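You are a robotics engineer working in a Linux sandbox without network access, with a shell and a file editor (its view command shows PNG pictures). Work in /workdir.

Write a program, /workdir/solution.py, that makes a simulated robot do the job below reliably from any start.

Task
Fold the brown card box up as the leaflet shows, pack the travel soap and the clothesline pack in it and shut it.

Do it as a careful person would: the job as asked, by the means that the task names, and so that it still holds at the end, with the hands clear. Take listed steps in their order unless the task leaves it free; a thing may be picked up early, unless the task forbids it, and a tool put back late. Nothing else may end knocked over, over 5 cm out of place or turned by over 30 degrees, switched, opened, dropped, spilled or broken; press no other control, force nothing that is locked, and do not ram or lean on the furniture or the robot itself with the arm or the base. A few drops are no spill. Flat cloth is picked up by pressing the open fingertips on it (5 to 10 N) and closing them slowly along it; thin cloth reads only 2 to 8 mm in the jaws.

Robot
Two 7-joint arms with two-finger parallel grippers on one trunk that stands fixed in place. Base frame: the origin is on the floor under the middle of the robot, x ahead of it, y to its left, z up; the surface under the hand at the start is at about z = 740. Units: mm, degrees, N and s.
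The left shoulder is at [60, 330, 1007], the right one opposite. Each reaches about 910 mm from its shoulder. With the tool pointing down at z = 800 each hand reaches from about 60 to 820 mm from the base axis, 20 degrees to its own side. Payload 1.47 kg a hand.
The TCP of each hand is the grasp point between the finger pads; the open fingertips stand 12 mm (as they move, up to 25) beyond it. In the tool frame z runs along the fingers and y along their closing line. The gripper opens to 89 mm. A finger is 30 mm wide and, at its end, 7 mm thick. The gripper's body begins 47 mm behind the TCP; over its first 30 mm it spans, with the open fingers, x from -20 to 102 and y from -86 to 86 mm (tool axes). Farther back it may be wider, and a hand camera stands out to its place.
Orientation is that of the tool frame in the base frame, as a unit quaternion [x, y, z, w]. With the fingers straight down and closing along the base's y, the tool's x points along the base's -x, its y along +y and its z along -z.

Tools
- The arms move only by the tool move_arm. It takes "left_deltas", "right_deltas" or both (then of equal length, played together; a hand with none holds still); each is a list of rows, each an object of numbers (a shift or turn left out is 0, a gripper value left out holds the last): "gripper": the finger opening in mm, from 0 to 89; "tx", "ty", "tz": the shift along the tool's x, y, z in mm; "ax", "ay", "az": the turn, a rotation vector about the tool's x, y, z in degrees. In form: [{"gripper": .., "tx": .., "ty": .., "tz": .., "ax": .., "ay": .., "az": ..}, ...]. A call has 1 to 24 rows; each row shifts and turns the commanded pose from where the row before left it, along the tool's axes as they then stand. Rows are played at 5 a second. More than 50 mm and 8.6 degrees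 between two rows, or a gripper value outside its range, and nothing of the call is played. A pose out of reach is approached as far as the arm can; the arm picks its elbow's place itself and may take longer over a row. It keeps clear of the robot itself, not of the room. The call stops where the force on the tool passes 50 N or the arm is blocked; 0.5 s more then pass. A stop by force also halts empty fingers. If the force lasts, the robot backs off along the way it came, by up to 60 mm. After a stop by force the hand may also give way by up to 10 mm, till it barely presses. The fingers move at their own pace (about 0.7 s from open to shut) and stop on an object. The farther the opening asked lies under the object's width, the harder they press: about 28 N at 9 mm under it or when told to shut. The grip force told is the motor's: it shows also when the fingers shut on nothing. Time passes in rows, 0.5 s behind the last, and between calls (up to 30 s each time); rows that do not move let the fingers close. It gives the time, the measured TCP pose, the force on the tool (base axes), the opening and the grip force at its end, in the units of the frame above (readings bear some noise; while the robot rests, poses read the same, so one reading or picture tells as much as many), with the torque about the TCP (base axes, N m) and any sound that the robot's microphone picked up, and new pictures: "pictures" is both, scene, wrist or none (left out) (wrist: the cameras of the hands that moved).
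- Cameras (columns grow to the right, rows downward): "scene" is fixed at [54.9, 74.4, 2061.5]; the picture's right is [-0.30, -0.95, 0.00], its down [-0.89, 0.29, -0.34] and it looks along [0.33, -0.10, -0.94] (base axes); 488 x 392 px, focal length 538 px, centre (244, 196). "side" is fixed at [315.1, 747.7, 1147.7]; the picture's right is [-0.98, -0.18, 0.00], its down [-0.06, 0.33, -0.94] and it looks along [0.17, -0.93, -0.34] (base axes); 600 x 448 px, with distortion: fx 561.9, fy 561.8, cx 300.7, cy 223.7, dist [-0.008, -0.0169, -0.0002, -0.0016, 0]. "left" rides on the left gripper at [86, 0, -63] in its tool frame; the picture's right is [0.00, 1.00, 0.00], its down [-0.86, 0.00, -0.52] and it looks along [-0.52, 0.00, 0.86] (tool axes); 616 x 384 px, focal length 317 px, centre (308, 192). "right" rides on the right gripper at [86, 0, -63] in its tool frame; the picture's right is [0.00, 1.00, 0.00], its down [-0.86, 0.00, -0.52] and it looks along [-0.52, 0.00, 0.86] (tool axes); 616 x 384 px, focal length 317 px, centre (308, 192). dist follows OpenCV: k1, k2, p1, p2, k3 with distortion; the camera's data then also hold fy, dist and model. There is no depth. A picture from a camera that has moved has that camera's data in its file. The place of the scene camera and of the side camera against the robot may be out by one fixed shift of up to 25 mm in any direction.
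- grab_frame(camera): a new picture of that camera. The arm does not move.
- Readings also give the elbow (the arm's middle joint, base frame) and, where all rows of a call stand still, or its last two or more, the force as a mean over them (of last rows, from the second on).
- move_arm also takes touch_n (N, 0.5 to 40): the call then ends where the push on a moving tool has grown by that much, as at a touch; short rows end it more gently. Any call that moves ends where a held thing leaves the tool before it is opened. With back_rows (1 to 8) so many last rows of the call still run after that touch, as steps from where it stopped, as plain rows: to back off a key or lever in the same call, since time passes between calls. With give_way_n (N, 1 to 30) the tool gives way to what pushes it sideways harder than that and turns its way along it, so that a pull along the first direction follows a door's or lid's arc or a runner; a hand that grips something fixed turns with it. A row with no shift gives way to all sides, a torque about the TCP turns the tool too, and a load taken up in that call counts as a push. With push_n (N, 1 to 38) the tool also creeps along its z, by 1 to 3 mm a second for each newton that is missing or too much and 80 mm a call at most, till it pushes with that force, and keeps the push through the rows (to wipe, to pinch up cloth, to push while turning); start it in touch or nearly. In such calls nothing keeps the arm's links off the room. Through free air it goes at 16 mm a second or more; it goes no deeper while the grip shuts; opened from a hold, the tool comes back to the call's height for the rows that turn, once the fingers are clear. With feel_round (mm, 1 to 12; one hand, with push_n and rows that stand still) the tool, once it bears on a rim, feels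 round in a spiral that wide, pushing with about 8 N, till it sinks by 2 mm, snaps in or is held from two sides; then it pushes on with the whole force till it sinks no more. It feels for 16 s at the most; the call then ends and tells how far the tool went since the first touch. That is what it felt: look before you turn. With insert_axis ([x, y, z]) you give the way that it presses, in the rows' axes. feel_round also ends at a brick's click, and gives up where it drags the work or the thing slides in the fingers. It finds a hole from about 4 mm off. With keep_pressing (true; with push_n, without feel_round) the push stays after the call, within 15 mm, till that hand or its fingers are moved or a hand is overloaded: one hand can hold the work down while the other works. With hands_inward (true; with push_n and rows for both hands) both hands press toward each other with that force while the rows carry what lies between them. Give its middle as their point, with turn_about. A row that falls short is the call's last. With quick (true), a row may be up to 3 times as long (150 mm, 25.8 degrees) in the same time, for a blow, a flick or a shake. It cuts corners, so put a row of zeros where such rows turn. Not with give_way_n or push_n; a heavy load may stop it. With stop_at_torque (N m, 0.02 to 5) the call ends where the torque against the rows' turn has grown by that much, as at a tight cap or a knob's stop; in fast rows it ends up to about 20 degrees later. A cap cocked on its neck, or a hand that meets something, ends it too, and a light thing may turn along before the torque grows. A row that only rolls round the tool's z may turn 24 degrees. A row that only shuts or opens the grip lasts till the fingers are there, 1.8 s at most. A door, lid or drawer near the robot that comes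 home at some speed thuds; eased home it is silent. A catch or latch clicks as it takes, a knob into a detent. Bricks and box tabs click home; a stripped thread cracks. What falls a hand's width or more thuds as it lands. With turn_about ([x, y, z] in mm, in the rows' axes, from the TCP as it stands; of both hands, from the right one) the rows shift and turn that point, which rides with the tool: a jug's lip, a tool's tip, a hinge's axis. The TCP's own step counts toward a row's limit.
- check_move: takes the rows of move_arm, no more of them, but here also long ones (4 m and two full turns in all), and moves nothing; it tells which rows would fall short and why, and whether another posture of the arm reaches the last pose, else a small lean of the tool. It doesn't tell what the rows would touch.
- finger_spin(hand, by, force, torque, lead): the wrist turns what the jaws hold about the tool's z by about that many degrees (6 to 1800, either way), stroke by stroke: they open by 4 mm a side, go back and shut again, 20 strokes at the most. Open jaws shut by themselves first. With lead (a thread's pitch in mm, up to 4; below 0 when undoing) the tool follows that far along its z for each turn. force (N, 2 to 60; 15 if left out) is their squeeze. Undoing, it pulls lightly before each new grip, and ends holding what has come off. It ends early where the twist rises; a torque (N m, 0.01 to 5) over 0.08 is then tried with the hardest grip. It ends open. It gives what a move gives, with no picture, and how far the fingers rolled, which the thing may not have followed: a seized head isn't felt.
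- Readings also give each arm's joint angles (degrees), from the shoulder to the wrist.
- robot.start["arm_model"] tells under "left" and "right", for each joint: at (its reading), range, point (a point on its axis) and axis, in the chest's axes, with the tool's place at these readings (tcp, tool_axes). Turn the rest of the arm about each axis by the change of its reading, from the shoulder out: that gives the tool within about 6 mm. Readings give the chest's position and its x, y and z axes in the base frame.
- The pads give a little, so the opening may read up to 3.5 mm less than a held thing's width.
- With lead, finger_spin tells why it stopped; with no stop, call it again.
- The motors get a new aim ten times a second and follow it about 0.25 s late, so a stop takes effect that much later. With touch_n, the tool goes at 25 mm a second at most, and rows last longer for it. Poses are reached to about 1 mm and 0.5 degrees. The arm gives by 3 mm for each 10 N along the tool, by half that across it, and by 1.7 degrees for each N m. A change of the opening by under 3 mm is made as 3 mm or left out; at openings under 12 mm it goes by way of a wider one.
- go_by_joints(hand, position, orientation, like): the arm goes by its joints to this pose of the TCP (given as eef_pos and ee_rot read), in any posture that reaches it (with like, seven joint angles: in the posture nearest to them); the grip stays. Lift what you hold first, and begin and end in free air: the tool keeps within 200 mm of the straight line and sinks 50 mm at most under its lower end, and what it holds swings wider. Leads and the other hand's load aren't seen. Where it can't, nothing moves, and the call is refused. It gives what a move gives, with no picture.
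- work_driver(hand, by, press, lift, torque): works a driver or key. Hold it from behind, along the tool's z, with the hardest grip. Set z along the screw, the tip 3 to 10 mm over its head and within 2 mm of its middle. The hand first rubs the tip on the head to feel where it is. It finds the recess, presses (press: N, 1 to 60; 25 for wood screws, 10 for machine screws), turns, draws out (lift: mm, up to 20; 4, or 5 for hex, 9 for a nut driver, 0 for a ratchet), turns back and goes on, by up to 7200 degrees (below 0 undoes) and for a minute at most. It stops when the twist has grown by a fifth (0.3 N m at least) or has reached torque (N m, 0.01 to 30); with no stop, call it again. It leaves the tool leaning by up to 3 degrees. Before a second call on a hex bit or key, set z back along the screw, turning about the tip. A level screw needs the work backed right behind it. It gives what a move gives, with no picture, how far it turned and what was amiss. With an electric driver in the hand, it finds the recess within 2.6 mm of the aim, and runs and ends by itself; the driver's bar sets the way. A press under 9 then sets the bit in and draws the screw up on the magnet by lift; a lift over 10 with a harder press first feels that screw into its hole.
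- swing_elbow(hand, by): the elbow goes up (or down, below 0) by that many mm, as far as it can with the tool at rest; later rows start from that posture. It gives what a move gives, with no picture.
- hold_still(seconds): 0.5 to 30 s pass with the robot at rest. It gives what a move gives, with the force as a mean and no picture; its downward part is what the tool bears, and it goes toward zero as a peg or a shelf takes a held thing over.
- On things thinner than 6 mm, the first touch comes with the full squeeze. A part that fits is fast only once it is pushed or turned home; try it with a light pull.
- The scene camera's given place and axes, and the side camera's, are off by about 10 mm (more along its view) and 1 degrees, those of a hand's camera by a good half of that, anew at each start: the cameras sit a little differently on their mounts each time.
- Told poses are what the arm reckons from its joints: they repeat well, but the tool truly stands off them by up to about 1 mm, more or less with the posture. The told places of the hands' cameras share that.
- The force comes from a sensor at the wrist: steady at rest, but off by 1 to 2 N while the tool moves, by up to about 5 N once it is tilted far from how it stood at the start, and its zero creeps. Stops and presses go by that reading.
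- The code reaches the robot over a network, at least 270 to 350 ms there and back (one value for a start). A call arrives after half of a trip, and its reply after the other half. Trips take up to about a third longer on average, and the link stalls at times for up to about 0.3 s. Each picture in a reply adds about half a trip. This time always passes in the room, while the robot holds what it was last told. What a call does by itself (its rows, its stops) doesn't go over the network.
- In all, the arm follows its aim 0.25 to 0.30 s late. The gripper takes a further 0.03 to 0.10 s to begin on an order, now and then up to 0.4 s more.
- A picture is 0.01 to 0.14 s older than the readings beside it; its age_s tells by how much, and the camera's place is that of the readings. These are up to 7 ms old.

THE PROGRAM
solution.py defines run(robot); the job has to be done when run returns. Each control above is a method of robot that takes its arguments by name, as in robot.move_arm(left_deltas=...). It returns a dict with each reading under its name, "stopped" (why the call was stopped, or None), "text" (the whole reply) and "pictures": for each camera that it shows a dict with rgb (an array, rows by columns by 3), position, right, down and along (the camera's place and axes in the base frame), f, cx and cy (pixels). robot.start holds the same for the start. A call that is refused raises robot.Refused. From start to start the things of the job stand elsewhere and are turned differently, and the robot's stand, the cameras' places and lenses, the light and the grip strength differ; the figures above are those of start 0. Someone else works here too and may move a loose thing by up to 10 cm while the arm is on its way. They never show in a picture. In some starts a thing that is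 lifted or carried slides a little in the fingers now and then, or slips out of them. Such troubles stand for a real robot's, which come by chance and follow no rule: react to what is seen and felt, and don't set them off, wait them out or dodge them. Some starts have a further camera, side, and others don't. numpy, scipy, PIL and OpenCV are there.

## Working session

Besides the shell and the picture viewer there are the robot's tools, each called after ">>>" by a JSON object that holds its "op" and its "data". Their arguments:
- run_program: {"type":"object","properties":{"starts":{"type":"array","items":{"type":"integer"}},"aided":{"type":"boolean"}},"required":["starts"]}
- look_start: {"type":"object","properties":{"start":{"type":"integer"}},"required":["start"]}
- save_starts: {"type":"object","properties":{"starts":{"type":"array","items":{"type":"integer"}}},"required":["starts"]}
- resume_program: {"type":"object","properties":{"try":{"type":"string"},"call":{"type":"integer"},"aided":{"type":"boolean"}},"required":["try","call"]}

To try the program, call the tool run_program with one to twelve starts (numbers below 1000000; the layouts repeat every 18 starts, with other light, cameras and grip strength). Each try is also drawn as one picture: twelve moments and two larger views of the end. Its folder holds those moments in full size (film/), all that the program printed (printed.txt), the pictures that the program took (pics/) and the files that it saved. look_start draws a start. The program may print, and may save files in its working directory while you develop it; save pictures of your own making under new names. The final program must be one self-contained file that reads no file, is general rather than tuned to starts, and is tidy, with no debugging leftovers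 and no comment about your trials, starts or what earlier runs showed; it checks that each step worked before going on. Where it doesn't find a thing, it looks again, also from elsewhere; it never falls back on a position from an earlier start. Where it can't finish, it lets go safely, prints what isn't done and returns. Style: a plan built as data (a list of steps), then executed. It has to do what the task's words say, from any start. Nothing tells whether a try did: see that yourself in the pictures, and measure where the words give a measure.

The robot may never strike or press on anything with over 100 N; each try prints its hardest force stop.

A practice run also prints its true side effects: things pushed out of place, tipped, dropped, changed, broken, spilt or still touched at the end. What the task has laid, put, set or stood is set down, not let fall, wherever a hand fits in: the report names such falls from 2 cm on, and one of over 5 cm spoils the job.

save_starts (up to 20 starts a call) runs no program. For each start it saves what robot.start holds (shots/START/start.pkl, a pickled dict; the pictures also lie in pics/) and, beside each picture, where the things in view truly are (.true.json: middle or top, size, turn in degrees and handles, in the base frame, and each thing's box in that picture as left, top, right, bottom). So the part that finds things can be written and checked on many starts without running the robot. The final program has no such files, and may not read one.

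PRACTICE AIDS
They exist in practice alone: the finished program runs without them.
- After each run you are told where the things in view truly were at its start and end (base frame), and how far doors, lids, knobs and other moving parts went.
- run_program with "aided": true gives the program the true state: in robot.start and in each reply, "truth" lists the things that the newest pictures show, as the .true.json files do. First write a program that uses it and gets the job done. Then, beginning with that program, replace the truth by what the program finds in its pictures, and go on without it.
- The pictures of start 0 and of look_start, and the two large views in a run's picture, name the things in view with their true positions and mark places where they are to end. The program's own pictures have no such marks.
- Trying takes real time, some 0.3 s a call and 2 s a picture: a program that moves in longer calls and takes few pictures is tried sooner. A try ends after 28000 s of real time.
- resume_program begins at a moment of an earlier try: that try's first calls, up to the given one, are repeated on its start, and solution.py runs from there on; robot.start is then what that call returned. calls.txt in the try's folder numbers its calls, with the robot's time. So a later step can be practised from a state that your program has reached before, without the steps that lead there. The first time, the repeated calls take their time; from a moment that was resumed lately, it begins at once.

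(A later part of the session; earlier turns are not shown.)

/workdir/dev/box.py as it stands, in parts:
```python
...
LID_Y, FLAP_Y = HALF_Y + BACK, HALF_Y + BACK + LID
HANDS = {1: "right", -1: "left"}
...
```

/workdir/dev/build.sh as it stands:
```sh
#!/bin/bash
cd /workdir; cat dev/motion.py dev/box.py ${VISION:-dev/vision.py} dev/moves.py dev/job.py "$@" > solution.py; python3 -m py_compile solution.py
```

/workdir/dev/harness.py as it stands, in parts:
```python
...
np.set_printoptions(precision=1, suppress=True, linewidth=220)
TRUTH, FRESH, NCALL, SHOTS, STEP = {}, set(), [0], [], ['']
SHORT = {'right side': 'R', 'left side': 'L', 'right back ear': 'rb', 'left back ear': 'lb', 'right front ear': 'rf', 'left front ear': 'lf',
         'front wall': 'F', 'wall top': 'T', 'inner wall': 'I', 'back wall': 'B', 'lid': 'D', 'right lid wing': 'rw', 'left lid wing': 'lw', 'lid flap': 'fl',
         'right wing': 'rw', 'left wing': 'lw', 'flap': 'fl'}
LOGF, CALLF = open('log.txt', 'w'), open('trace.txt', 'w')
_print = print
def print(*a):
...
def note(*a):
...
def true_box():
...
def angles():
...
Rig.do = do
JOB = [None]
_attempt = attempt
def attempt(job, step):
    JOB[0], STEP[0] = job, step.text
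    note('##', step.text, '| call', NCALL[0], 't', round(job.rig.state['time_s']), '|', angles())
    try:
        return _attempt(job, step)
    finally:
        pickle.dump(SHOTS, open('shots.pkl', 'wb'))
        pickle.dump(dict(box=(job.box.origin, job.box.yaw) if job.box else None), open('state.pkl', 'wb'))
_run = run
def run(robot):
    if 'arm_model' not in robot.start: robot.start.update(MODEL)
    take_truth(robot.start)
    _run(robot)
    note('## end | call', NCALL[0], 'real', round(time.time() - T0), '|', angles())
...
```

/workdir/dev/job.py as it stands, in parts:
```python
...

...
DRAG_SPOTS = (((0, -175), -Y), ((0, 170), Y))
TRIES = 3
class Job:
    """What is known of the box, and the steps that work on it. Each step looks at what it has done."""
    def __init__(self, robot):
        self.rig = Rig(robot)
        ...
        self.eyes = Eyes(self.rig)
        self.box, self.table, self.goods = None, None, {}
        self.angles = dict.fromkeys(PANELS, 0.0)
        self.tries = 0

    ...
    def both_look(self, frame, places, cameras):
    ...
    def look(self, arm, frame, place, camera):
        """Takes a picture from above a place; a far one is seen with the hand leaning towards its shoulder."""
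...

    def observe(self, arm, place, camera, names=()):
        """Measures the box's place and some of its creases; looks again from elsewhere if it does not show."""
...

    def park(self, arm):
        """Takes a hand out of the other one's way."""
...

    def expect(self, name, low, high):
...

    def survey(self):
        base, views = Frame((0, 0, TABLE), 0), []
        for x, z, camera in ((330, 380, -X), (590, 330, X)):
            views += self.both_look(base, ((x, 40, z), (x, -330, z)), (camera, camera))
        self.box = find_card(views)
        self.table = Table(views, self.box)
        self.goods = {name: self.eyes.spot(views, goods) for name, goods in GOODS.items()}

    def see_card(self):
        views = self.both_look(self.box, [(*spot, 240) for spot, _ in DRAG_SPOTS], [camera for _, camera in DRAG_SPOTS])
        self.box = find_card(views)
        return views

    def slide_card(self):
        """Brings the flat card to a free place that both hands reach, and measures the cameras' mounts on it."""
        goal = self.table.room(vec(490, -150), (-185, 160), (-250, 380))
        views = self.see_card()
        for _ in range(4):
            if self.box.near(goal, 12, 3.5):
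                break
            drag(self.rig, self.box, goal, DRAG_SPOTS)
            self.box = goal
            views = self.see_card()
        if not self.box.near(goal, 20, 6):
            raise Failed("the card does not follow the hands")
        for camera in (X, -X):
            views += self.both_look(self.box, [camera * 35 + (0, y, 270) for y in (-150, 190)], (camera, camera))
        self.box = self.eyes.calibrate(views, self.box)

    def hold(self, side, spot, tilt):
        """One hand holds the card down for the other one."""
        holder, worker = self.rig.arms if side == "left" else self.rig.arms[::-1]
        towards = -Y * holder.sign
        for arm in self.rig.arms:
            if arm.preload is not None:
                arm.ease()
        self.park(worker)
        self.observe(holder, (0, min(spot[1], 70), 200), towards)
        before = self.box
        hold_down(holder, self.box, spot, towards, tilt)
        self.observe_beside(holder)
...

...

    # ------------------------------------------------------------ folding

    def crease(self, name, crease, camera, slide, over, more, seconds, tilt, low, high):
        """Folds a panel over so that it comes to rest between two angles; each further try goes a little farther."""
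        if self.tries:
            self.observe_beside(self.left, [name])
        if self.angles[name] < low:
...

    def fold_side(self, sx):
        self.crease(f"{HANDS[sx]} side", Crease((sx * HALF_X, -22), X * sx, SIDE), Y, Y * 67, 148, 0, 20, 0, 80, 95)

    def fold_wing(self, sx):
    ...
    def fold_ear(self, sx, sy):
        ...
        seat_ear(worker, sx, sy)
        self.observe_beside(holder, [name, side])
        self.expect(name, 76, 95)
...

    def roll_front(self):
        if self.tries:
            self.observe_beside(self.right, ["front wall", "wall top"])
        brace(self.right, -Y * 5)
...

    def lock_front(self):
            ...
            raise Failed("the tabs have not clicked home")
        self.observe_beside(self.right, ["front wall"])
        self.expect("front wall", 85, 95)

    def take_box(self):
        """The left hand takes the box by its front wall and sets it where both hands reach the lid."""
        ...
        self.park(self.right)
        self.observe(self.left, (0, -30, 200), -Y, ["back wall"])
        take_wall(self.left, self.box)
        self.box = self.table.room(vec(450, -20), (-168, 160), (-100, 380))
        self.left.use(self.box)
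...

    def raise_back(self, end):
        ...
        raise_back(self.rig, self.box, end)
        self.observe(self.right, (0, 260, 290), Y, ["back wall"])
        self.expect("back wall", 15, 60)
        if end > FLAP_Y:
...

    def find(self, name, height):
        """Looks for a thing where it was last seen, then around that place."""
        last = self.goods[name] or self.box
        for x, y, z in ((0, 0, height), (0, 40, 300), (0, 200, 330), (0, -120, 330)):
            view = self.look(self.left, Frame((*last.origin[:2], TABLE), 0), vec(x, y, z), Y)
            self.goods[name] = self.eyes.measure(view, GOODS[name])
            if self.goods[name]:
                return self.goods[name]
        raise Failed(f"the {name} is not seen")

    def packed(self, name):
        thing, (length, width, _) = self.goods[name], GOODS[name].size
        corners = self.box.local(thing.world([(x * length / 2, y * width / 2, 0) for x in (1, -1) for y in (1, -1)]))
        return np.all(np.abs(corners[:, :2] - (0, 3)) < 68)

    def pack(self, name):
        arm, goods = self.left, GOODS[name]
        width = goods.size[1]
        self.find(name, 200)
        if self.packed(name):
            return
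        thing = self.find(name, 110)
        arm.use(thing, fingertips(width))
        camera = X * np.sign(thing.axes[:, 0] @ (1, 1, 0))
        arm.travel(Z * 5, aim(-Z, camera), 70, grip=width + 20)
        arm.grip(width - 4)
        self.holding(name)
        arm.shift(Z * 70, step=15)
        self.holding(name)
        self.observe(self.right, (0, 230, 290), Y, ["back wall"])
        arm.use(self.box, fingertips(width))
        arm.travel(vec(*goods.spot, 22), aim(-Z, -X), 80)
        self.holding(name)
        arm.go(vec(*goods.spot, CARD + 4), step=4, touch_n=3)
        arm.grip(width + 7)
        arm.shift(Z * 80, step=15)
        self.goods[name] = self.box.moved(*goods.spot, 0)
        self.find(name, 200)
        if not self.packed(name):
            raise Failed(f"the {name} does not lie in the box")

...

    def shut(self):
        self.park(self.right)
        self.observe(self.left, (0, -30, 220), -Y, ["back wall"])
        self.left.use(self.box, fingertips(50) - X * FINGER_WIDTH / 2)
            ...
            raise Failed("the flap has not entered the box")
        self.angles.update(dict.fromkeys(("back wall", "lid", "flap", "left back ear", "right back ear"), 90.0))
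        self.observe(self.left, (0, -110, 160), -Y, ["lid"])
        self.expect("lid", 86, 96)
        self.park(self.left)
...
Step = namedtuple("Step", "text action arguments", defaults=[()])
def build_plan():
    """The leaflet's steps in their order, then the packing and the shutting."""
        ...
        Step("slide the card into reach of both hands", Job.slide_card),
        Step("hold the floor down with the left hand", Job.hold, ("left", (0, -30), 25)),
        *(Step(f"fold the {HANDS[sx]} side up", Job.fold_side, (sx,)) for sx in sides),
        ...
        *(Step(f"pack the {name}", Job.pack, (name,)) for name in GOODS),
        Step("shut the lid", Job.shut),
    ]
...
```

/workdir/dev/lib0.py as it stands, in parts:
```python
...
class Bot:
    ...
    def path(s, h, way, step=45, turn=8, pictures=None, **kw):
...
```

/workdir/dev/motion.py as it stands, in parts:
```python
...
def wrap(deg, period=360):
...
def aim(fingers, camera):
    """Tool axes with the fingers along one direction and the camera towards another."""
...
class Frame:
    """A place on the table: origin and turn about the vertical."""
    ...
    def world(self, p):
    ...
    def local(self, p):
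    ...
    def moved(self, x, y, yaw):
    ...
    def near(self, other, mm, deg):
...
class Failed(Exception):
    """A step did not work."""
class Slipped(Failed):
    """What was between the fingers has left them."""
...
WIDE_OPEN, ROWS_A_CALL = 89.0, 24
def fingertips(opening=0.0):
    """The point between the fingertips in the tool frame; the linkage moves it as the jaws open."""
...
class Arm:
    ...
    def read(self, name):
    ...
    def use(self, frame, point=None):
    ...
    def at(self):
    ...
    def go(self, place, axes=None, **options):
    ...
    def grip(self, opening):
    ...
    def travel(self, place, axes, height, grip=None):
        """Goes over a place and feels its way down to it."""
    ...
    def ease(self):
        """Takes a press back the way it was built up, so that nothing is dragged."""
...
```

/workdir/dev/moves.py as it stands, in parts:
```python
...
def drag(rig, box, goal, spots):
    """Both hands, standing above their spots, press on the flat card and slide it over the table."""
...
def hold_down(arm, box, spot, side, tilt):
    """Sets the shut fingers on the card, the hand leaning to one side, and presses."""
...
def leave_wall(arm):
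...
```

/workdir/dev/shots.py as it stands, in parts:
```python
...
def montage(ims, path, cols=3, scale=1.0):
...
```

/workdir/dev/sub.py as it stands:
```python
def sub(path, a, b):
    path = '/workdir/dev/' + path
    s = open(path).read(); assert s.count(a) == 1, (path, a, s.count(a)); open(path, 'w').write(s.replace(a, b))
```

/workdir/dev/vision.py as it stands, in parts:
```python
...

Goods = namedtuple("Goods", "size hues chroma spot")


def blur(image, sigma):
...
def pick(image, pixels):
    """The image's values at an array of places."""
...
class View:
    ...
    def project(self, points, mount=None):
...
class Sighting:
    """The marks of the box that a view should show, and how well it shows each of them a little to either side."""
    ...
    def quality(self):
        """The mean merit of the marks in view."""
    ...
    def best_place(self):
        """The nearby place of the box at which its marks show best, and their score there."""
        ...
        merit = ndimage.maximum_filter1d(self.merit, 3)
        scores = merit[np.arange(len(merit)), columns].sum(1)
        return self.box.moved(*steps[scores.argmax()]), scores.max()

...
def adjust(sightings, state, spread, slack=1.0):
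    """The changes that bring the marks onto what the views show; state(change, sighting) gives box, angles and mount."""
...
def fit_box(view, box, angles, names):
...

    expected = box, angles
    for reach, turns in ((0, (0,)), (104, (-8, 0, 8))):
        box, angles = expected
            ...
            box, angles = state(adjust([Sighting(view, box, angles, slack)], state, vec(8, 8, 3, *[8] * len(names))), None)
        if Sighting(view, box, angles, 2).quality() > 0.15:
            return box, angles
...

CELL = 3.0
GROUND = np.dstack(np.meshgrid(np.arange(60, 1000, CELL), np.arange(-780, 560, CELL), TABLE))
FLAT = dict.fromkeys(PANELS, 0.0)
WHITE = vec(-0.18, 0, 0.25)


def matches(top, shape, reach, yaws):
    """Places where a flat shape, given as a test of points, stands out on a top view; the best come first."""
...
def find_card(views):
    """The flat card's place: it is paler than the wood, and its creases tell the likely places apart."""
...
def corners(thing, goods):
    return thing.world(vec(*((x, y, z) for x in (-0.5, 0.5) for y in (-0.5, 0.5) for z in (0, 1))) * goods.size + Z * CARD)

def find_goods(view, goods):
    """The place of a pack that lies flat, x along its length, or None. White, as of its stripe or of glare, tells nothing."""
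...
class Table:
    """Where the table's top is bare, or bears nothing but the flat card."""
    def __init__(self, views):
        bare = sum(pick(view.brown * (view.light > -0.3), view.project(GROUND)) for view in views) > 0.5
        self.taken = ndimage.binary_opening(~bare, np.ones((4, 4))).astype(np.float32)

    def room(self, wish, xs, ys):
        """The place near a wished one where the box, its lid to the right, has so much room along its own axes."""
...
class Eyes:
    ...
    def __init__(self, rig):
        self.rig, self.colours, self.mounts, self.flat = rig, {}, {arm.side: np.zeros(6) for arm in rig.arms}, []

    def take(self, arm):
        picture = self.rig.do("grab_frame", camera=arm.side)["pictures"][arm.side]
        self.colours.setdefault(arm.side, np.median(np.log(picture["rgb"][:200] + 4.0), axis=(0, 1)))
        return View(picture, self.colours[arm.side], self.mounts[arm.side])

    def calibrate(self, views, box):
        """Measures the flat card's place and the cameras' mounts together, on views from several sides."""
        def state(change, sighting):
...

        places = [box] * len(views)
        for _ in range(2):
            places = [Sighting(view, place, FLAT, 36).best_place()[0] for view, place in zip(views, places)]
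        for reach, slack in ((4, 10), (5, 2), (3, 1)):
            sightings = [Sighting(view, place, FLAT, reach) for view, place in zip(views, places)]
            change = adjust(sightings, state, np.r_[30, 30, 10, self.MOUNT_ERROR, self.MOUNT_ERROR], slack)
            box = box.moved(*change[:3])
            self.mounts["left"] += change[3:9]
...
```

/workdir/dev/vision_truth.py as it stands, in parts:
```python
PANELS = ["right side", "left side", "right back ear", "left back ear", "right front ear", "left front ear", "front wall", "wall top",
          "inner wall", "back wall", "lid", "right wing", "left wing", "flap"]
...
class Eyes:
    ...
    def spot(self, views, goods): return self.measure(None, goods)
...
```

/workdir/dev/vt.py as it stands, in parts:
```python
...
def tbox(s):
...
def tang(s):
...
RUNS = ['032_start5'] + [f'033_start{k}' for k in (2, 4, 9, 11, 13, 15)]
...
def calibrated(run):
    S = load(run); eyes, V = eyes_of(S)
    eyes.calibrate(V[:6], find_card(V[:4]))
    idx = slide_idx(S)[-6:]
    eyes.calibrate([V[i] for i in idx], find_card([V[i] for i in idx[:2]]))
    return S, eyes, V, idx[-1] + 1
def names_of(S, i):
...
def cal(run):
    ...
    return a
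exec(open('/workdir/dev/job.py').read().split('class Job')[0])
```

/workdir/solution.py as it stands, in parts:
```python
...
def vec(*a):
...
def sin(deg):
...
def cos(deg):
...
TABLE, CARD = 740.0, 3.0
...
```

View /workdir/view/a.png

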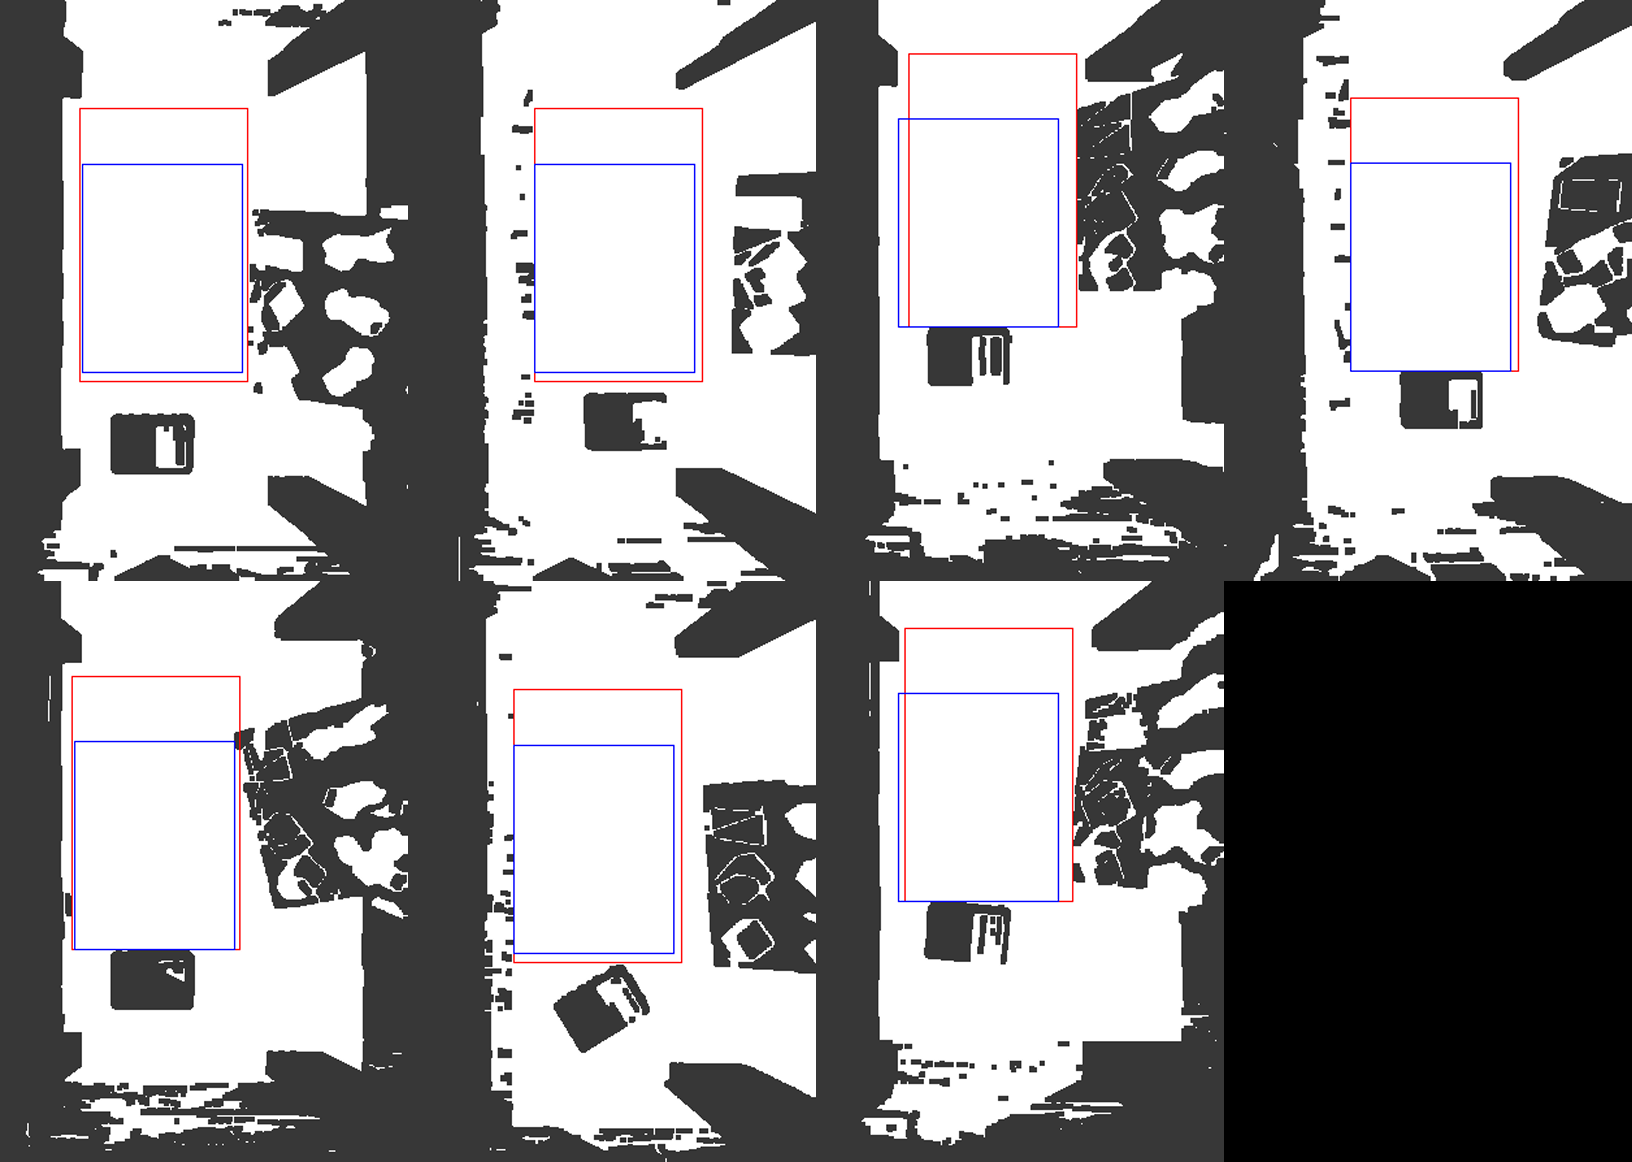

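```bash
cd /workdir && cat > /tmp/g.py <<'E'
exec(open('/workdir/dev/vt.py').read())
np.set_printoptions(precision=2)
for run in RUNS:
    S,eyes,V,first=cal(run); tr=S[3]['truth']['blue goods tray']; tx=tr['centre'][0]
    for k,v in enumerate(V[:4]):
        px=v.project(GROUND); c=pick(blur(v.colour,3),px); ins=(px[...,0]>5)&(px[...,0]<610)&(px[...,1]>5)&(px[...,1]<245)
        x,y=GROUND[...,0],GROUND[...,1]; line=f'{run} {k}'
        for nm,m in (('floor',(x<tx-220)&(x>tx-290)),('table',(x>tx-195)&(x<tx+190)&(y<tr['centre'][1]-120))):
            m=m&ins&(y>-600)&(y<100)&(c[...,1]>-1)
            if m.sum()>200:
                L=c[m].mean(1); T=c[m][:,0]-c[m][:,2]
                line+=f' {nm} L{np.percentile(L,[2,50,98])} T{np.percentile(T,[2,50,98])} L+2T{np.percentile(np.minimum(L,0)+2*T,[2,50,98])}'
        if 'floor' in line or k==0: print(line)
E
python3 /tmp/g.py
```

```text
032_start5 0 table L[-0.15 -0.01  0.14] T[-0.02  0.01  0.11] L+2T[-0.13 -0.02  0.22]
033_start2 0 floor L[-0.83 -0.37 -0.02] T[-0.11  0.    0.17] L+2T[-0.68 -0.36  0.02] table L[0.02 0.18 0.29] T[0.04 0.06 0.15] L+2T[0.07 0.12 0.31]
033_start2 1 floor L[-0.87 -0.37 -0.05] T[-0.15 -0.05  0.17] L+2T[-0.85 -0.46 -0.08] table L[-0.    0.16  0.26] T[0.02 0.05 0.12] L+2T[0.04 0.09 0.23]
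033_start2 2 floor L[-0.66 -0.31 -0.05] T[-0.07 -0.02  0.15] L+2T[-0.73 -0.36  0.08] table L[-0.01  0.1   0.22] T[0.05 0.07 0.17] L+2T[0.09 0.14 0.33]
033_start2 3 floor L[-0.67 -0.41 -0.19] T[-0.07 -0.02  0.13] L+2T[-0.73 -0.47 -0.04] table L[-0.07  0.04  0.21] T[0.02 0.05 0.15] L+2T[0.03 0.1  0.29]
033_start4 0 table L[-0.12 -0.    0.11] T[-0.03 -0.    0.07] L+2T[-0.11 -0.02  0.13]
033_start9 0 floor L[-0.77 -0.28  0.01] T[-0.09  0.03  0.2 ] L+2T[-0.57 -0.25  0.08] table L[0.11 0.22 0.27] T[0.06 0.08 0.18] L+2T[0.12 0.17 0.36]
033_start9 1 floor L[-0.89 -0.32 -0.05] T[-0.22 -0.13  0.09] L+2T[-0.96 -0.6  -0.26] table L[0.01 0.1  0.2 ] T[-0.09 -0.04  0.05] L+2T[-0.18 -0.07  0.09]
033_start9 2 floor L[-0.88 -0.33 -0.08] T[-0.15  0.    0.19] L+2T[-1.14 -0.33  0.15] table L[0.05 0.15 0.21] T[0.07 0.09 0.2 ] L+2T[0.14 0.19 0.41]
033_start9 3 floor L[-0.83 -0.61 -0.28] T[-0.15 -0.08  0.07] L+2T[-1.04 -0.75 -0.27] table L[-0.15 -0.03  0.16] T[-0.06 -0.03  0.08] L+2T[-0.2  -0.08  0.07]
033_start11 0 table L[-0.15 -0.    0.1 ] T[-0.04 -0.01  0.09] L+2T[-0.16 -0.03  0.17]
033_start13 0 floor L[-0.67 -0.3   0.  ] T[-0.21 -0.12 -0.  ] L+2T[-0.89 -0.55 -0.03] table L[-0.12  0.05  0.16] T[-0.04 -0.01  0.09] L+2T[-0.11 -0.03  0.16]
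033_start13 1 floor L[-0.64 -0.26  0.03] T[-0.2  -0.14 -0.01] L+2T[-0.87 -0.53 -0.02] table L[-0.12  0.06  0.19] T[-0.05 -0.01  0.08] L+2T[-0.12 -0.02  0.15]
033_start15 0 table L[-0.11  0.01  0.12] T[-0.02  0.    0.12] L+2T[-0.11 -0.01  0.23]
```

```bash
cd /workdir && python3 - <<'E'
import sys; sys.path.insert(0,'dev')
from sub import sub
sub('vision.py','picture["rgb"][:200] + 4.0','picture["rgb"][120:230, 100:-100] + 4.0')
sub('vision.py','''        bare = sum(pick(view.brown * (view.light > -0.3), view.project(GROUND)) for view in views) > 0.5
        self.taken = ndimage.binary_opening(~bare, np.ones((4, 4))).astype(np.float32)
''','''        def bare(view):
            bright = blur(view.light, 2) > np.percentile(view.light[view.brown > 0], 70) - 0.3
            return pick(view.brown * bright, view.project(GROUND))

        self.taken = ndimage.binary_opening(sum(map(bare, views)) < 0.5, np.ones((3, 3))).astype(np.float32)
''')
sub('vision.py','* goods.size + Z * CARD)','* goods.size + Z * 5)')
E
rm /tmp/cal_*; cat > /tmp/g.py <<'E'
exec(open('/workdir/dev/vt.py').read())
ims=[]
for run in RUNS:
    S,eyes,V,first=cal(run); out=[]
    for i,s in enumerate(S):
        if not (s['step'].startswith('pack') and s['side']=='left'): continue
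        n=s['step'][9:]
        t=s['truth'][n]; f=Frame((*t['centre'][:2],740),t['yaw'])
        g=find_goods(V[i],GOODS[n])
        out.append(f"{i}{n[0]}:{np.r_[f.local(g.origin)[:2],wrap(g.yaw-f.yaw,180)] if g else None}")
    print(run,' '.join(out))
    T=Table(V[:4]); tr=S[3]['truth']['blue goods tray']
    a=T.room(vec(490,-150),(-185,200),(-250,380)); b=T.room(vec(450,-20),(-168,200),(-100,380))
    print('    tray',tr['centre'][:2],tr['yaw'],'room',a.origin[:2],b.origin[:2])
    im=np.dstack([255-T.taken*200]*3).astype(np.uint8)
    for fr,xs,ys,c in ((a,(-185,200),(-250,380),(255,0,0)),(b,(-168,200),(-100,380),(0,0,255))):
        P=fr.world([(x,y,0) for x,y in ((xs[0],ys[0]),(xs[0],ys[1]),(xs[1],ys[1]),(xs[1],ys[0]))])
        cv2.polylines(im,[np.round((P-GROUND[0,0])[:,:2]/CELL).astype(np.int32)],True,c)
    ims.append(im)
montage(ims,'/workdir/view/a.png',4,1.0)
E
python3 /tmp/g.py
```

```text
032_start5 34c:[1.4 0.5 0.6] 35c:[1.6 0.8 0.5] 37c:[-0.5  0.8  0.2] 38t:[0.8 0.3 0.3] 39t:[1.3 0.6 0.2] 41t:[-0.4 -0.2 -0.1]
    tray [410.0, 240.0] -90.0 room [ 444. -159.] [450. -21.]
033_start2 35t:[ 0.7  0.3 -0.3] 36t:[ 0.7  0.3 -0.4] 37t:[ 0.6 -0.1 -0.4] 38t:[ 0.8  0.3 -0.5] 40t:[-0.5  0.6 -1.3] 41c:[ 1.4 -0.2 -0.5] 42c:[ 1.3 -0.3 -0.5] 44c:[-0.4  0.5 -0.4]
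    tray [560.0, 190.0] -90.0 room [ 555. -150.] [555. -21.]
033_start4 
    tray [410.0, 40.0] -90.0 room [ 462. -279.] [ 450. -129.]
033_start9 35t:[ 0.3  0.3 -0.1] 36t:[ 0.7  0.3 -0.3] 38t:[-0.6 -0.1 -0.1] 39c:[1.  0.4 0.1] 40c:[ 1.2  0.8 -0.3] 42c:[-0.6  0.3 -0. ]
    tray [560.0, 140.0] -90.0 room [ 555. -177.] [555. -27.]
033_start11 35t:[ 1.5  0.5 -0.1] 36t:[1.3 0.9 0. ] 38t:[-0.1  1.4 -0.2] 39c:[1.7 0.5 0.1] 40c:[1.7 0.7 0. ] 42c:[-0.7  1.4 -0.2]
    tray [410.0, 140.0] -90.0 room [ 435. -183.] [444. -33.]
033_start13 35t:[ 0.5 -0.5  0.1] 36t:[ 0.7 -0.5  0.1] 38t:[0.3 0.2 0.2] 39c:[0.9 0.2 0.2] 40c:[1.1 0.2 0.2] 42c:[-0.4  0.9  0. ]
    tray [506.0, 201.0] -122.0 room [ 507. -150.] [507. -21.]
033_start15 
    tray [409.0, 31.0] -84.0 room [ 462. -294.] [ 450. -144.]
```

View /workdir/view/a.png

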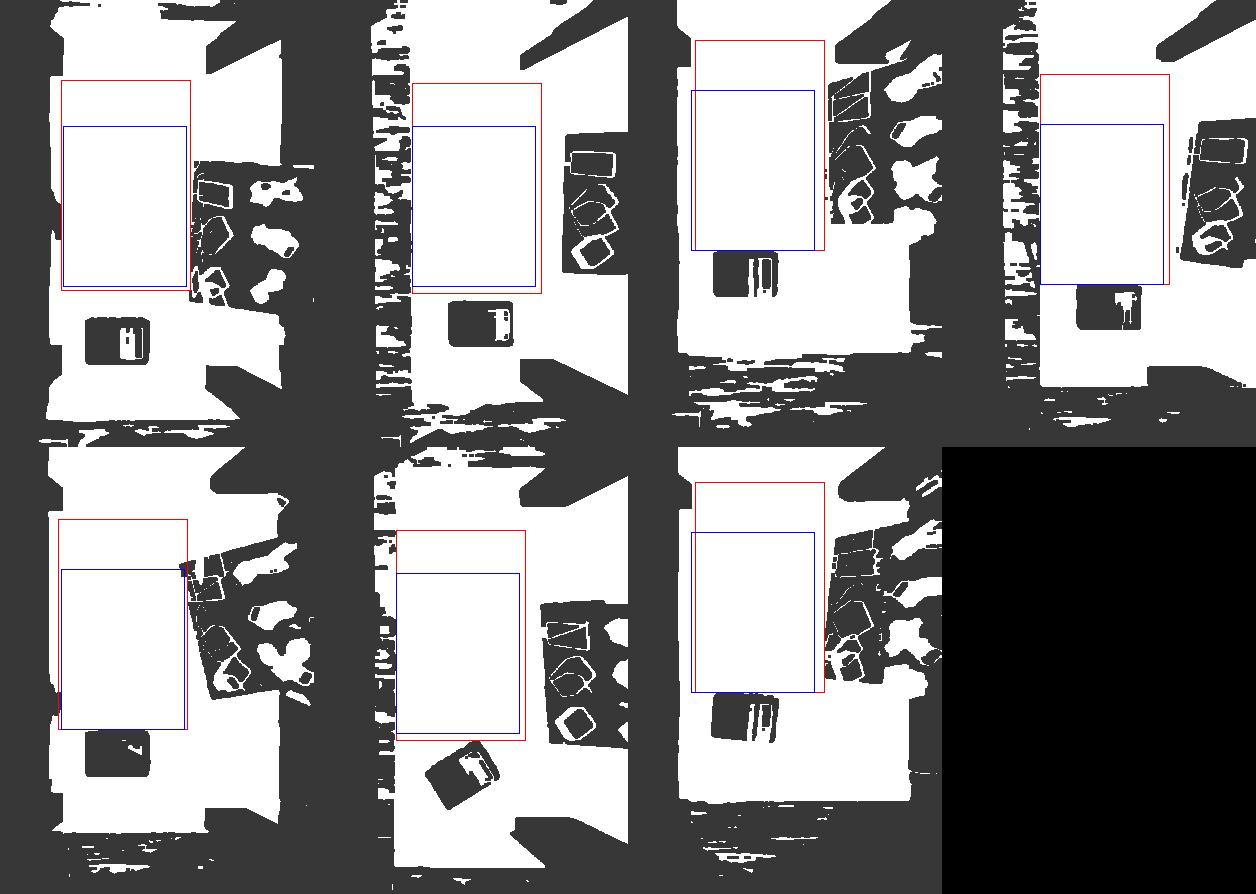

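```bash
cd /workdir && python3 - <<'E'
import sys; sys.path.insert(0,'dev')
from sub import sub
sub('vision.py','''        scores = merit[np.arange(len(merit)), columns].sum(1)
''','''        scores = merit[np.arange(len(merit)), columns].sum(1) - np.linalg.norm(steps * (0.08, 0.08, 0.2), axis=1)
''')
sub('vision.py',''', {arm.side: np.zeros(6) for arm in rig.arms}, []''',''', {arm.side: np.zeros(6) for arm in rig.arms}''')
sub('vision.py','self.rig, self.colours, self.mounts, self.flat =','self.rig, self.colours, self.mounts =')
sub('vision.py','''        places = [box] * len(views)
        for _ in range(2):''','''        places, before = [box] * len(views), {side: mount.copy() for side, mount in self.mounts.items()}
        for _ in range(2):''')
sub('vision.py','''            places = [box] * len(views)
        return box
''','''            places = [box] * len(views)
        if sum(Sighting(view, box, FLAT, 2).quality() > SURE for view in views) < least:
            for side, mount in before.items():
                self.mounts[side][:] = mount
            raise Failed("the views do not agree on the card")
        return box
''')
sub('vision.py','def calibrate(self, views, box):','def calibrate(self, views, box, least):')
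sub('vision.py','on views from several sides."""','on views of which so many must show it."""')
sub('vision.py','quality() > 0.15:','quality() > SURE:')
s=open('dev/vision.py').read()
s=s.replace('''CELL = 3.0
GROUND = np.dstack(np.meshgrid(np.arange(60, 1000, CELL), np.arange(-780, 560, CELL), TABLE))
FLAT = dict.fromkeys(PANELS, 0.0)
WHITE = vec(-0.18, 0, 0.25)


''','')
s=s.replace('''Goods = namedtuple("Goods", "size hues chroma spot")
''','''CELL = 3.0
GROUND = np.dstack(np.meshgrid(np.arange(60, 1000, CELL), np.arange(-780, 560, CELL), TABLE))
FLAT = dict.fromkeys(PANELS, 0.0)
WHITE = vec(-0.18, 0, 0.25)     # as measured from the table's colour
SURE = 0.15                     # the mean merit of its marks from which the box counts as seen
''')
open('dev/vision.py','w').write(s)
s=open('dev/vt.py').read().replace("find_card(V[:4]))","find_card(V[:4]), 3)").replace("idx[:2]]))","idx[:2]]), 6)"); open('dev/vt.py','w').write(s)
sub('job.py','''GOODS = {"travel soap": Goods(size=(80, 50, 17), hues=(103, 170), chroma=0.14, spot=(0, 41)),
         "clothesline pack": Goods(size=(90, 45, 17), hues=(70, 98), chroma=0.42, spot=(0, -25))}
''','''Goods = namedtuple("Goods", "size hues chroma spot front")      # spot: its place in the box; front: how far forward it may lie
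GOODS = {"travel soap": Goods(size=(80, 50, 17), hues=(103, 170), chroma=0.14, spot=(0, 41), front=7),
         "clothesline pack": Goods(size=(90, 45, 17), hues=(70, 98), chroma=0.42, spot=(0, -25), front=-65)}
''')
E
cat > /tmp/h.py <<'E'
exec(open('/workdir/dev/vt.py').read())
from multiprocessing import Pool
cv2.setNumThreads(1)
def one(run):
    S, eyes, V, first = cal(run); rng=np.random.default_rng(1); out=[]; qt=[]; qf=[]
    for i in range(len(S)):
        if i>=first and names_of(S,i) is None: continue
        s=S[i]; a=tang(s); b=tbox(s)
        if s['truth']['brown card box']['tilt']>1: a['back wall']=0
        if a['lid']<10: a['lid']=0
        def local(b):
            b,_=Sighting(V[i],b,a,36).best_place()
            for sl in (5,3,3): b=b.moved(*adjust([Sighting(V[i],b,a,sl)],lambda c,_:(b.moved(*c),a),vec(8,8,3)))
            return Sighting(V[i],b,a,2).quality(), b
        q,b0=local(b); qt.append((round(q,2),i))
        for _ in range(4):
            d=rng.uniform(22,100); t=rng.choice([0,90,180,270,rng.uniform(0,360)])
            q,b1=local(b.moved(d*cos(t),d*sin(t),rng.uniform(-3,3)))
            if not b1.near(b0,4,2): qf.append((round(q,2),i,tuple(np.round(b0.local(b1.origin)[:2]).astype(int).tolist())))
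    return f"{run}\n true {[(float(q),i) for q,i in sorted(qt)[:6]]}\n false {[(float(q),i,d) for q,i,d in sorted(qf)[::-1][:7]]}"
with Pool(2) as p: print('\n'.join(p.map(one, RUNS)))
E
rm /tmp/cal_*; OMP_NUM_THREADS=1 python3 /tmp/h.py 2>&1 | grep -v Warn
```

```text
032_start5
 true [(0.21, 26), (0.28, 24), (0.29, 11), (0.3, 9), (0.3, 13), (0.31, 7)]
 false [(0.43, 31, (-5, 0)), (0.34, 32, (0, -5)), (0.25, 43, (0, -45)), (0.23, 20, (0, -5)), (0.22, 44, (0, -76)), (0.21, 44, (0, -76)), (0.2, 45, (0, 106))]
033_start2
 true [(0.29, 3), (0.29, 26), (0.3, 7), (0.3, 11), (0.3, 13), (0.3, 15)]
 false [(0.24, 32, (-4, -18)), (0.17, 16, (0, -5)), (0.15, 10, (-5, 0)), (0.14, 16, (0, 20)), (0.13, 45, (0, -68)), (0.12, 15, (0, 17)), (0.11, 46, (0, -78))]
033_start4
 true [(0.29, 15), (0.3, 7), (0.31, 5), (0.31, 13), (0.32, 9), (0.32, 11)]
 false [(0.21, 16, (0, 15)), (0.16, 18, (0, -10)), (0.15, 15, (0, 11)), (0.13, 21, (0, 12)), (0.13, 19, (0, -22)), (0.13, 19, (0, -22)), (0.13, 16, (0, -19))]
033_start9
 true [(0.26, 9), (0.27, 15), (0.28, 5), (0.28, 11), (0.28, 26), (0.29, 7)]
 false [(0.21, 32, (-9, -35)), (0.2, 21, (0, 7)), (0.19, 44, (-1, -78)), (0.17, 44, (0, -69)), (0.14, 43, (0, -74)), (0.12, 44, (1, 110)), (0.12, 37, (1, -34))]
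033_start11
 true [(0.29, 15), (0.3, 13), (0.31, 9), (0.31, 11), (0.31, 26), (0.31, 27)]
 false [(0.28, 41, (0, 6)), (0.23, 32, (-4, -18)), (0.2, 16, (0, 13)), (0.16, 44, (-1, -77)), (0.16, 43, (0, -49)), (0.15, 44, (0, -72)), (0.14, 15, (0, 21))]
033_start13
 true [(0.26, 15), (0.27, 2), (0.28, 1), (0.28, 5), (0.29, 4), (0.29, 7)]
 false [(0.41, 41, (0, 4)), (0.24, 21, (0, 7)), (0.23, 32, (-8, -40)), (0.15, 18, (0, -19)), (0.15, 16, (0, 6)), (0.14, 19, (0, -22)), (0.14, 19, (0, -22))]
033_start15
 true [(0.29, 13), (0.31, 9), (0.31, 11), (0.32, 14), (0.33, 5), (0.33, 7)]
 false [(0.24, 15, (0, 22)), (0.21, 20, (0, -17)), (0.21, 20, (0, -17)), (0.19, 16, (0, 14)), (0.18, 19, (0, -18)), (0.18, 16, (0, -20)), (0.16, 19, (0, -19))]
```

```bash
cd /workdir && python3 - <<'E'
import sys; sys.path.insert(0,'dev')
from sub import sub
sub('vision.py','''    expected = box, angles
''','''    expected, fits = (box, angles), []
''')
sub('vision.py','''        if Sighting(view, box, angles, 2).quality() > SURE:
            return box, angles
    return None
''','''        fits.append(Sighting(view, box, angles, 2))
        if fits[-1].quality() > SURE:
            break
    best = max(fits, key=Sighting.score)
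    return (best.box, best.angles) if best.quality() > SEEN else None
''')
sub('vision.py','''SURE = 0.15                     # the mean merit of its marks from which the box counts as seen
''','''SEEN, SURE = 0.17, 0.28         # the mean merit of its marks from which the box counts as seen, and beyond doubt
''')
sub('vision.py','.quality() > SURE for view in views)','.quality() > SEEN for view in views)')
s=open('dev/job.py').read()
a=s.index("    def observe(self"); b=s.index("    def park(")
s=s[:a]+'''    def observe(self, arm, place, camera, expected=()):
        """Measures the box's place and the creases whose expected angles are given; looks again from elsewhere if need be."""
        for shift in ((0, 0, 0), (40, 0, 50), (-40, 0, 100)):
            view = self.look(arm, self.box, vec(*place) + shift, camera)
            found = fit_box(view, self.box, {**self.angles, **dict(expected)}, list(expected))
            if found:
                self.box, self.angles = found
                return
        raise Failed("the box is not seen")

    def known(self, *names):
        return {name: self.angles[name] for name in names}

'''+s[b:]
a=s.index("    def survey("); b=s.index("    # ------------------------------------------------------------ folding")
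s=s[:a]+'''    def survey(self):
        base, views, aside = Frame((0, 0, TABLE), 0), [], 40 * self.tries
        for x, z, camera in ((330, 380, -X), (590, 330, X)):
            views += self.both_look(base, ((x, 40 + aside, z), (x, aside - 330, z)), (camera, camera))
        self.box = self.eyes.calibrate(views, find_card(views), 3)
        self.table = Table(views)
        self.goods = {name: next(filter(None, (find_goods(view, goods) for view in views)), None) for name, goods in GOODS.items()}

    def see_card(self):
        views = self.both_look(self.box, [(*spot, 240) for spot, _ in DRAG_SPOTS], [camera for _, camera in DRAG_SPOTS])
        found = fit_box(views[1], self.box, self.angles, []) or fit_box(views[0], self.box, self.angles, [])
        if not found:
            raise Failed("the card is not seen")
        self.box = found[0]
        return views

    def slide_card(self):
        """Brings the card to a free place that both hands reach."""
        if self.tries and self.angles == FLAT:
            self.survey()
        self.goal = self.table.room(vec(490, -150), (-185, 180), (-250, 380))
        self.see_card()
        for _ in range(4):
            if self.box.near(self.goal, 12, 3.5):
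                return
            drag(self.rig, self.box, self.goal, DRAG_SPOTS)
            self.box = self.goal
            self.see_card()
        if not self.box.near(self.goal, 20, 6):
            raise Failed("the card does not follow the hands")

    def calibrate(self):
        views = self.see_card()
        for camera in (X, -X):
            views += self.both_look(self.box, [camera * 35 + (0, y, 270) for y in (-150, 190)], (camera, camera))
        self.box = self.eyes.calibrate(views, self.box, len(views) - 1)

    def hold(self, side, spot, tilt):
        """One hand holds the card down for the other one."""
        holder, worker = self.rig.arms if side == "left" else self.rig.arms[::-1]
        towards = -Y * holder.sign
        for arm in self.rig.arms:
            if arm.preload is not None:
                arm.ease()
        self.park(worker)
        self.observe(holder, (0, min(spot[1], 70), 200), towards)
        if not self.box.near(self.goal, 35, 9):
            self.bring_back()
            raise Failed("the box had been moved")
        before = self.box
        hold_down(holder, self.box, spot, towards, tilt)
        if spot[1] > LID_Y:
            self.angles["back wall"] = 0.0
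        self.observe_beside(holder)
        if not self.box.near(before, 8, 4):
            raise Failed("the box was moved")

    def bring_back(self):
        if self.angles["front wall"] < 45:
            self.slide_card()
        else:
            self.take_box()
            leave_wall(self.left)

    def observe_beside(self, holder, expected=()):
        worker = self.right if holder is self.left else self.left
        self.observe(worker, (0, holder.at()[1] + 100 * holder.sign, 200), Y * holder.sign, expected)
        worker.use(self.box)

'''+s[b:]
def rep(a,b):
    global s
    assert s.count(a)==1,(a,s.count(a)); s=s.replace(a,b)
rep('self.box, self.table, self.goods = None, None, {}\n        self.angles = dict.fromkeys(PANELS, 0.0)','self.box, self.goal, self.table, self.goods, self.angles = None, None, None, {}, dict(FLAT)')
rep('''        if self.tries:
            self.observe_beside(self.left, [name])''','''        if self.tries:
            self.observe_beside(self.left, self.known(name))''')
rep('''            self.observe_beside(self.left, [name])''','''            self.observe_beside(self.left, {name: low + 6})''')
rep('''    def fold_side(self, sx):
''','''    def fold_side(self, sx):
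        self.angles.update({f"{HANDS[sx]} {word} ear": -12.0 for word in ("back", "front")})    # the flat walls push them outwards
''')
rep('self.observe_beside(holder, [name, side])','self.observe_beside(holder, {name: 87, side: 87})')
rep('''self.observe_beside(self.right, ["front wall", "wall top"])''','''self.observe_beside(self.right, self.known("front wall", "wall top", "inner wall"))''')
rep('''self.observe_beside(self.right, ["front wall"])''','''self.observe_beside(self.right, self.known("front wall"))''')
rep('''self.observe(self.left, (0, -30, 200), -Y, ["back wall"])''','''self.observe(self.left, (0, -30, 200), -Y, self.known("back wall"))''')
rep('''self.box = self.table.room(vec(450, -20), (-168, 160), (-100, 380))''','''self.box = self.goal = self.table.room(vec(450, -20), (-168, 180), (-100, 380))''')
rep('''        self.observe(self.right, (0, 260, 290), Y, ["back wall"])
        self.expect("back wall", 15, 60)''','''        self.observe(self.right, (0, 260, 290), Y, {"back wall": 27})
        self.expect("back wall", 15, 60)''')
rep('''self.observe(self.right, (0, 260, 290), Y, ["back wall"])''','''self.observe(self.right, (0, 260, 290), Y, {"back wall": 2})''')
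a=s.index("    def find(self"); b=s.index("    def shut(")
s=s[:a]+'''    def find(self, name, height):
        """Looks for a pack where it was last seen, then around that place."""
        last = self.goods[name] or self.box
        for x, y, z in ((0, 0, height), (0, 40, 300), (0, 200, 330), (0, -120, 330)):
            view = self.look(self.left, Frame((*last.origin[:2], TABLE), 0), vec(x, y, z), Y)
            seen = {other: find_goods(view, goods) for other, goods in GOODS.items()}
            self.goods.update({other: place for other, place in seen.items() if place})
            if seen[name]:
                return seen[name]
        raise Failed(f"the {name} is not seen")

    def packed(self, name):
        x, y, _ = self.box.local(corners(self.goods[name], GOODS[name])).T
        return np.abs(x).max() < 68 and GOODS[name].front < y.min() and y.max() < 73

    def crowded(self, name):
        """Tells whether another pack lies where a finger would come down beside this one."""
        fingers = self.goods[name].world([(x, y * (GOODS[name].size[1] / 2 + 15), 0) for x in (-15, 0, 15) for y in (-1, 1)])
        return any(np.all(np.abs(place.local(fingers)) < vec(*GOODS[other].size) / 2 + 1, 1).any()
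                   for other, place in self.goods.items() if place and other != name)

    def pack(self, name):
        arm, goods = self.left, GOODS[name]
        self.find(name, 200)
        if self.packed(name):
            return
        thing = self.find(name, 110)
        lengthwise = self.crowded(name) and goods.size[0] < WIDE_OPEN - 6
        width = goods.size[0 if lengthwise else 1]
        arm.use(thing, fingertips(width))
        camera = Y if lengthwise else X
        arm.travel(Z * 10, aim(-Z, camera * np.sign(thing.axes @ camera @ (1, 1, 0))), 80, grip=min(width + 14, WIDE_OPEN))
        arm.grip(width - 4)
        self.holding(name, width)
        arm.shift(Z * 70, step=15)
        self.holding(name, width)
        self.observe(self.right, (0, 230, 290), Y, self.known("back wall"))
        arm.use(self.box, fingertips(width))
        arm.travel(vec(*goods.spot, 22), aim(-Z, -camera), 80)
        self.holding(name, width)
        arm.go(vec(*goods.spot, CARD + 4), step=4, touch_n=3)
        arm.grip(width + 7)
        arm.shift(Z * 80, step=15)
        self.goods[name] = self.box.moved(*goods.spot, 0)
        self.find(name, 200)
        if not self.packed(name):
            raise Failed(f"the {name} does not lie in its place in the box")

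    def holding(self, name, width):
        if abs(self.left.read("width") - width + 1) > 2.5 or self.left.read("grasp_force") < 3:
            raise Slipped(f"the {name} is not between the fingers")

'''+s[b:]
rep('''self.observe(self.left, (0, -30, 220), -Y, ["back wall"])''','''self.observe(self.left, (0, -30, 220), -Y, self.known("back wall", *["lid"][:self.tries]))''')
rep('''        self.angles.update(dict.fromkeys(("back wall", "lid", "flap", "left back ear", "right back ear"), 90.0))
        self.observe(self.left, (0, -110, 160), -Y, ["lid"])
        self.expect("lid", 86, 96)''','''        self.angles.update(dict.fromkeys(("back wall", "flap", "left wing", "right wing", "left back ear", "right back ear"), 89.0))
        self.observe(self.left, (0, -110, 160), -Y, {"lid": 91})
        self.expect("lid", 87, 97)''')
rep('''        Step("hold the floor down with the left hand"''','''        Step("measure the cameras' mounts on the card", Job.calibrate),
        Step("hold the floor down with the left hand"''')
rep('''        Step("shut the lid", Job.shut),''','''        *(Step(f"see that the {name} still lies in the box", Job.pack, (name,)) for name in list(GOODS)[:-1]),
        Step("shut the lid", Job.shut),''')
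open('dev/job.py','w').write(s)
h=open('dev/harness.py').read()
h=h.replace('''JOB = [None]
''','''JOB = [None]
_fit_box, _find_goods = fit_box, find_goods
def fit_box(view, box, a, names):
    t = time.time(); r = _fit_box(view, box, a, names)
    if r is None: note('   fit NONE', names)
    else:
        tb = true_box() if 'brown card box' in TRUTH else box
        note(f"   fit[{len(SHOTS) - 1}] {r[0].origin[0]:.0f},{r[0].origin[1]:.0f},{r[0].yaw % 360:.1f} d{np.r_[tb.local(r[0].origin)[:2], wrap(r[0].yaw - tb.yaw)]} q={Sighting(view, *r, 2).quality():.2f}",
             *[f"{SHORT[n]}={r[1][n]:.1f}" + (f"/{TRUTH[SHORT[n]]['now']:.0f}" if SHORT[n] in TRUTH else '') for n in names], f'{time.time() - t:.1f}s')
    return r
def find_goods(view, goods):
    r = _find_goods(view, goods)
    _print('   goods', goods.size, r and np.r_[r.origin[:2], r.yaw], file=CALLF)
    return r
''')
h=h.replace("pickle.dump(dict(box=(job.box.origin, job.box.yaw) if job.box else None), open('state.pkl', 'wb'))",
"fr = lambda f: f and (f.origin, f.yaw)\n        STATES.append(dict(step=step.text, call=NCALL[0], box=fr(job.box), goal=fr(job.goal), angles=dict(job.angles), goods={k: fr(v) for k, v in job.goods.items()}, taken=job.table and np.packbits(job.table.taken > 0), mounts=copy.deepcopy(job.eyes.mounts), colours=dict(job.eyes.colours), clicks=job.rig.clicks, preload=[a.preload for a in job.rig.arms], zero=[a.zero for a in job.rig.arms], model={k: job.rig.start[k] for k in ('arm_model', 'chest position', 'chest axes')}))\n        pickle.dump(STATES, open('state.pkl', 'wb'))")
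h=h.replace("TRUTH, FRESH, NCALL, SHOTS, STEP = {}, set(), [0], [], ['']","TRUTH, FRESH, NCALL, SHOTS, STEP, STATES = {}, set(), [0], [], [''], []")
open('dev/harness.py','w').write(h)
E
cat > dev/build.sh <<'E'
#!/bin/bash
cd /workdir; cat dev/motion.py dev/box.py dev/model.py dev/vision.py dev/moves.py dev/job.py "$@" > solution.py; python3 -m py_compile solution.py
E
dev/build.sh dev/harness.py; python3 -m pyflakes solution.py 2>&1 | head; cat dev/sum.sh; python3 -c "
import solution; print(len(solution.build_plan()))"; rm -f log.txt trace.txt
```

```text
python3.13: No module named pyflakes
#!/bin/bash
# summary of the last N runs: failures and notes with their step, and the end line
cd /workdir; for d in $(ls -d runs/* | tail -${1:-1}); do echo "== $d"; cut -c1-${2:-190} $d/log.txt | grep -v -e 'held thing left' -e '^Not done' -e '^The box is' | awk '/^##/{last=$0; next} {if(last)print last; last=""; print} END{print last}' | head -${3:-24}; done
23
```

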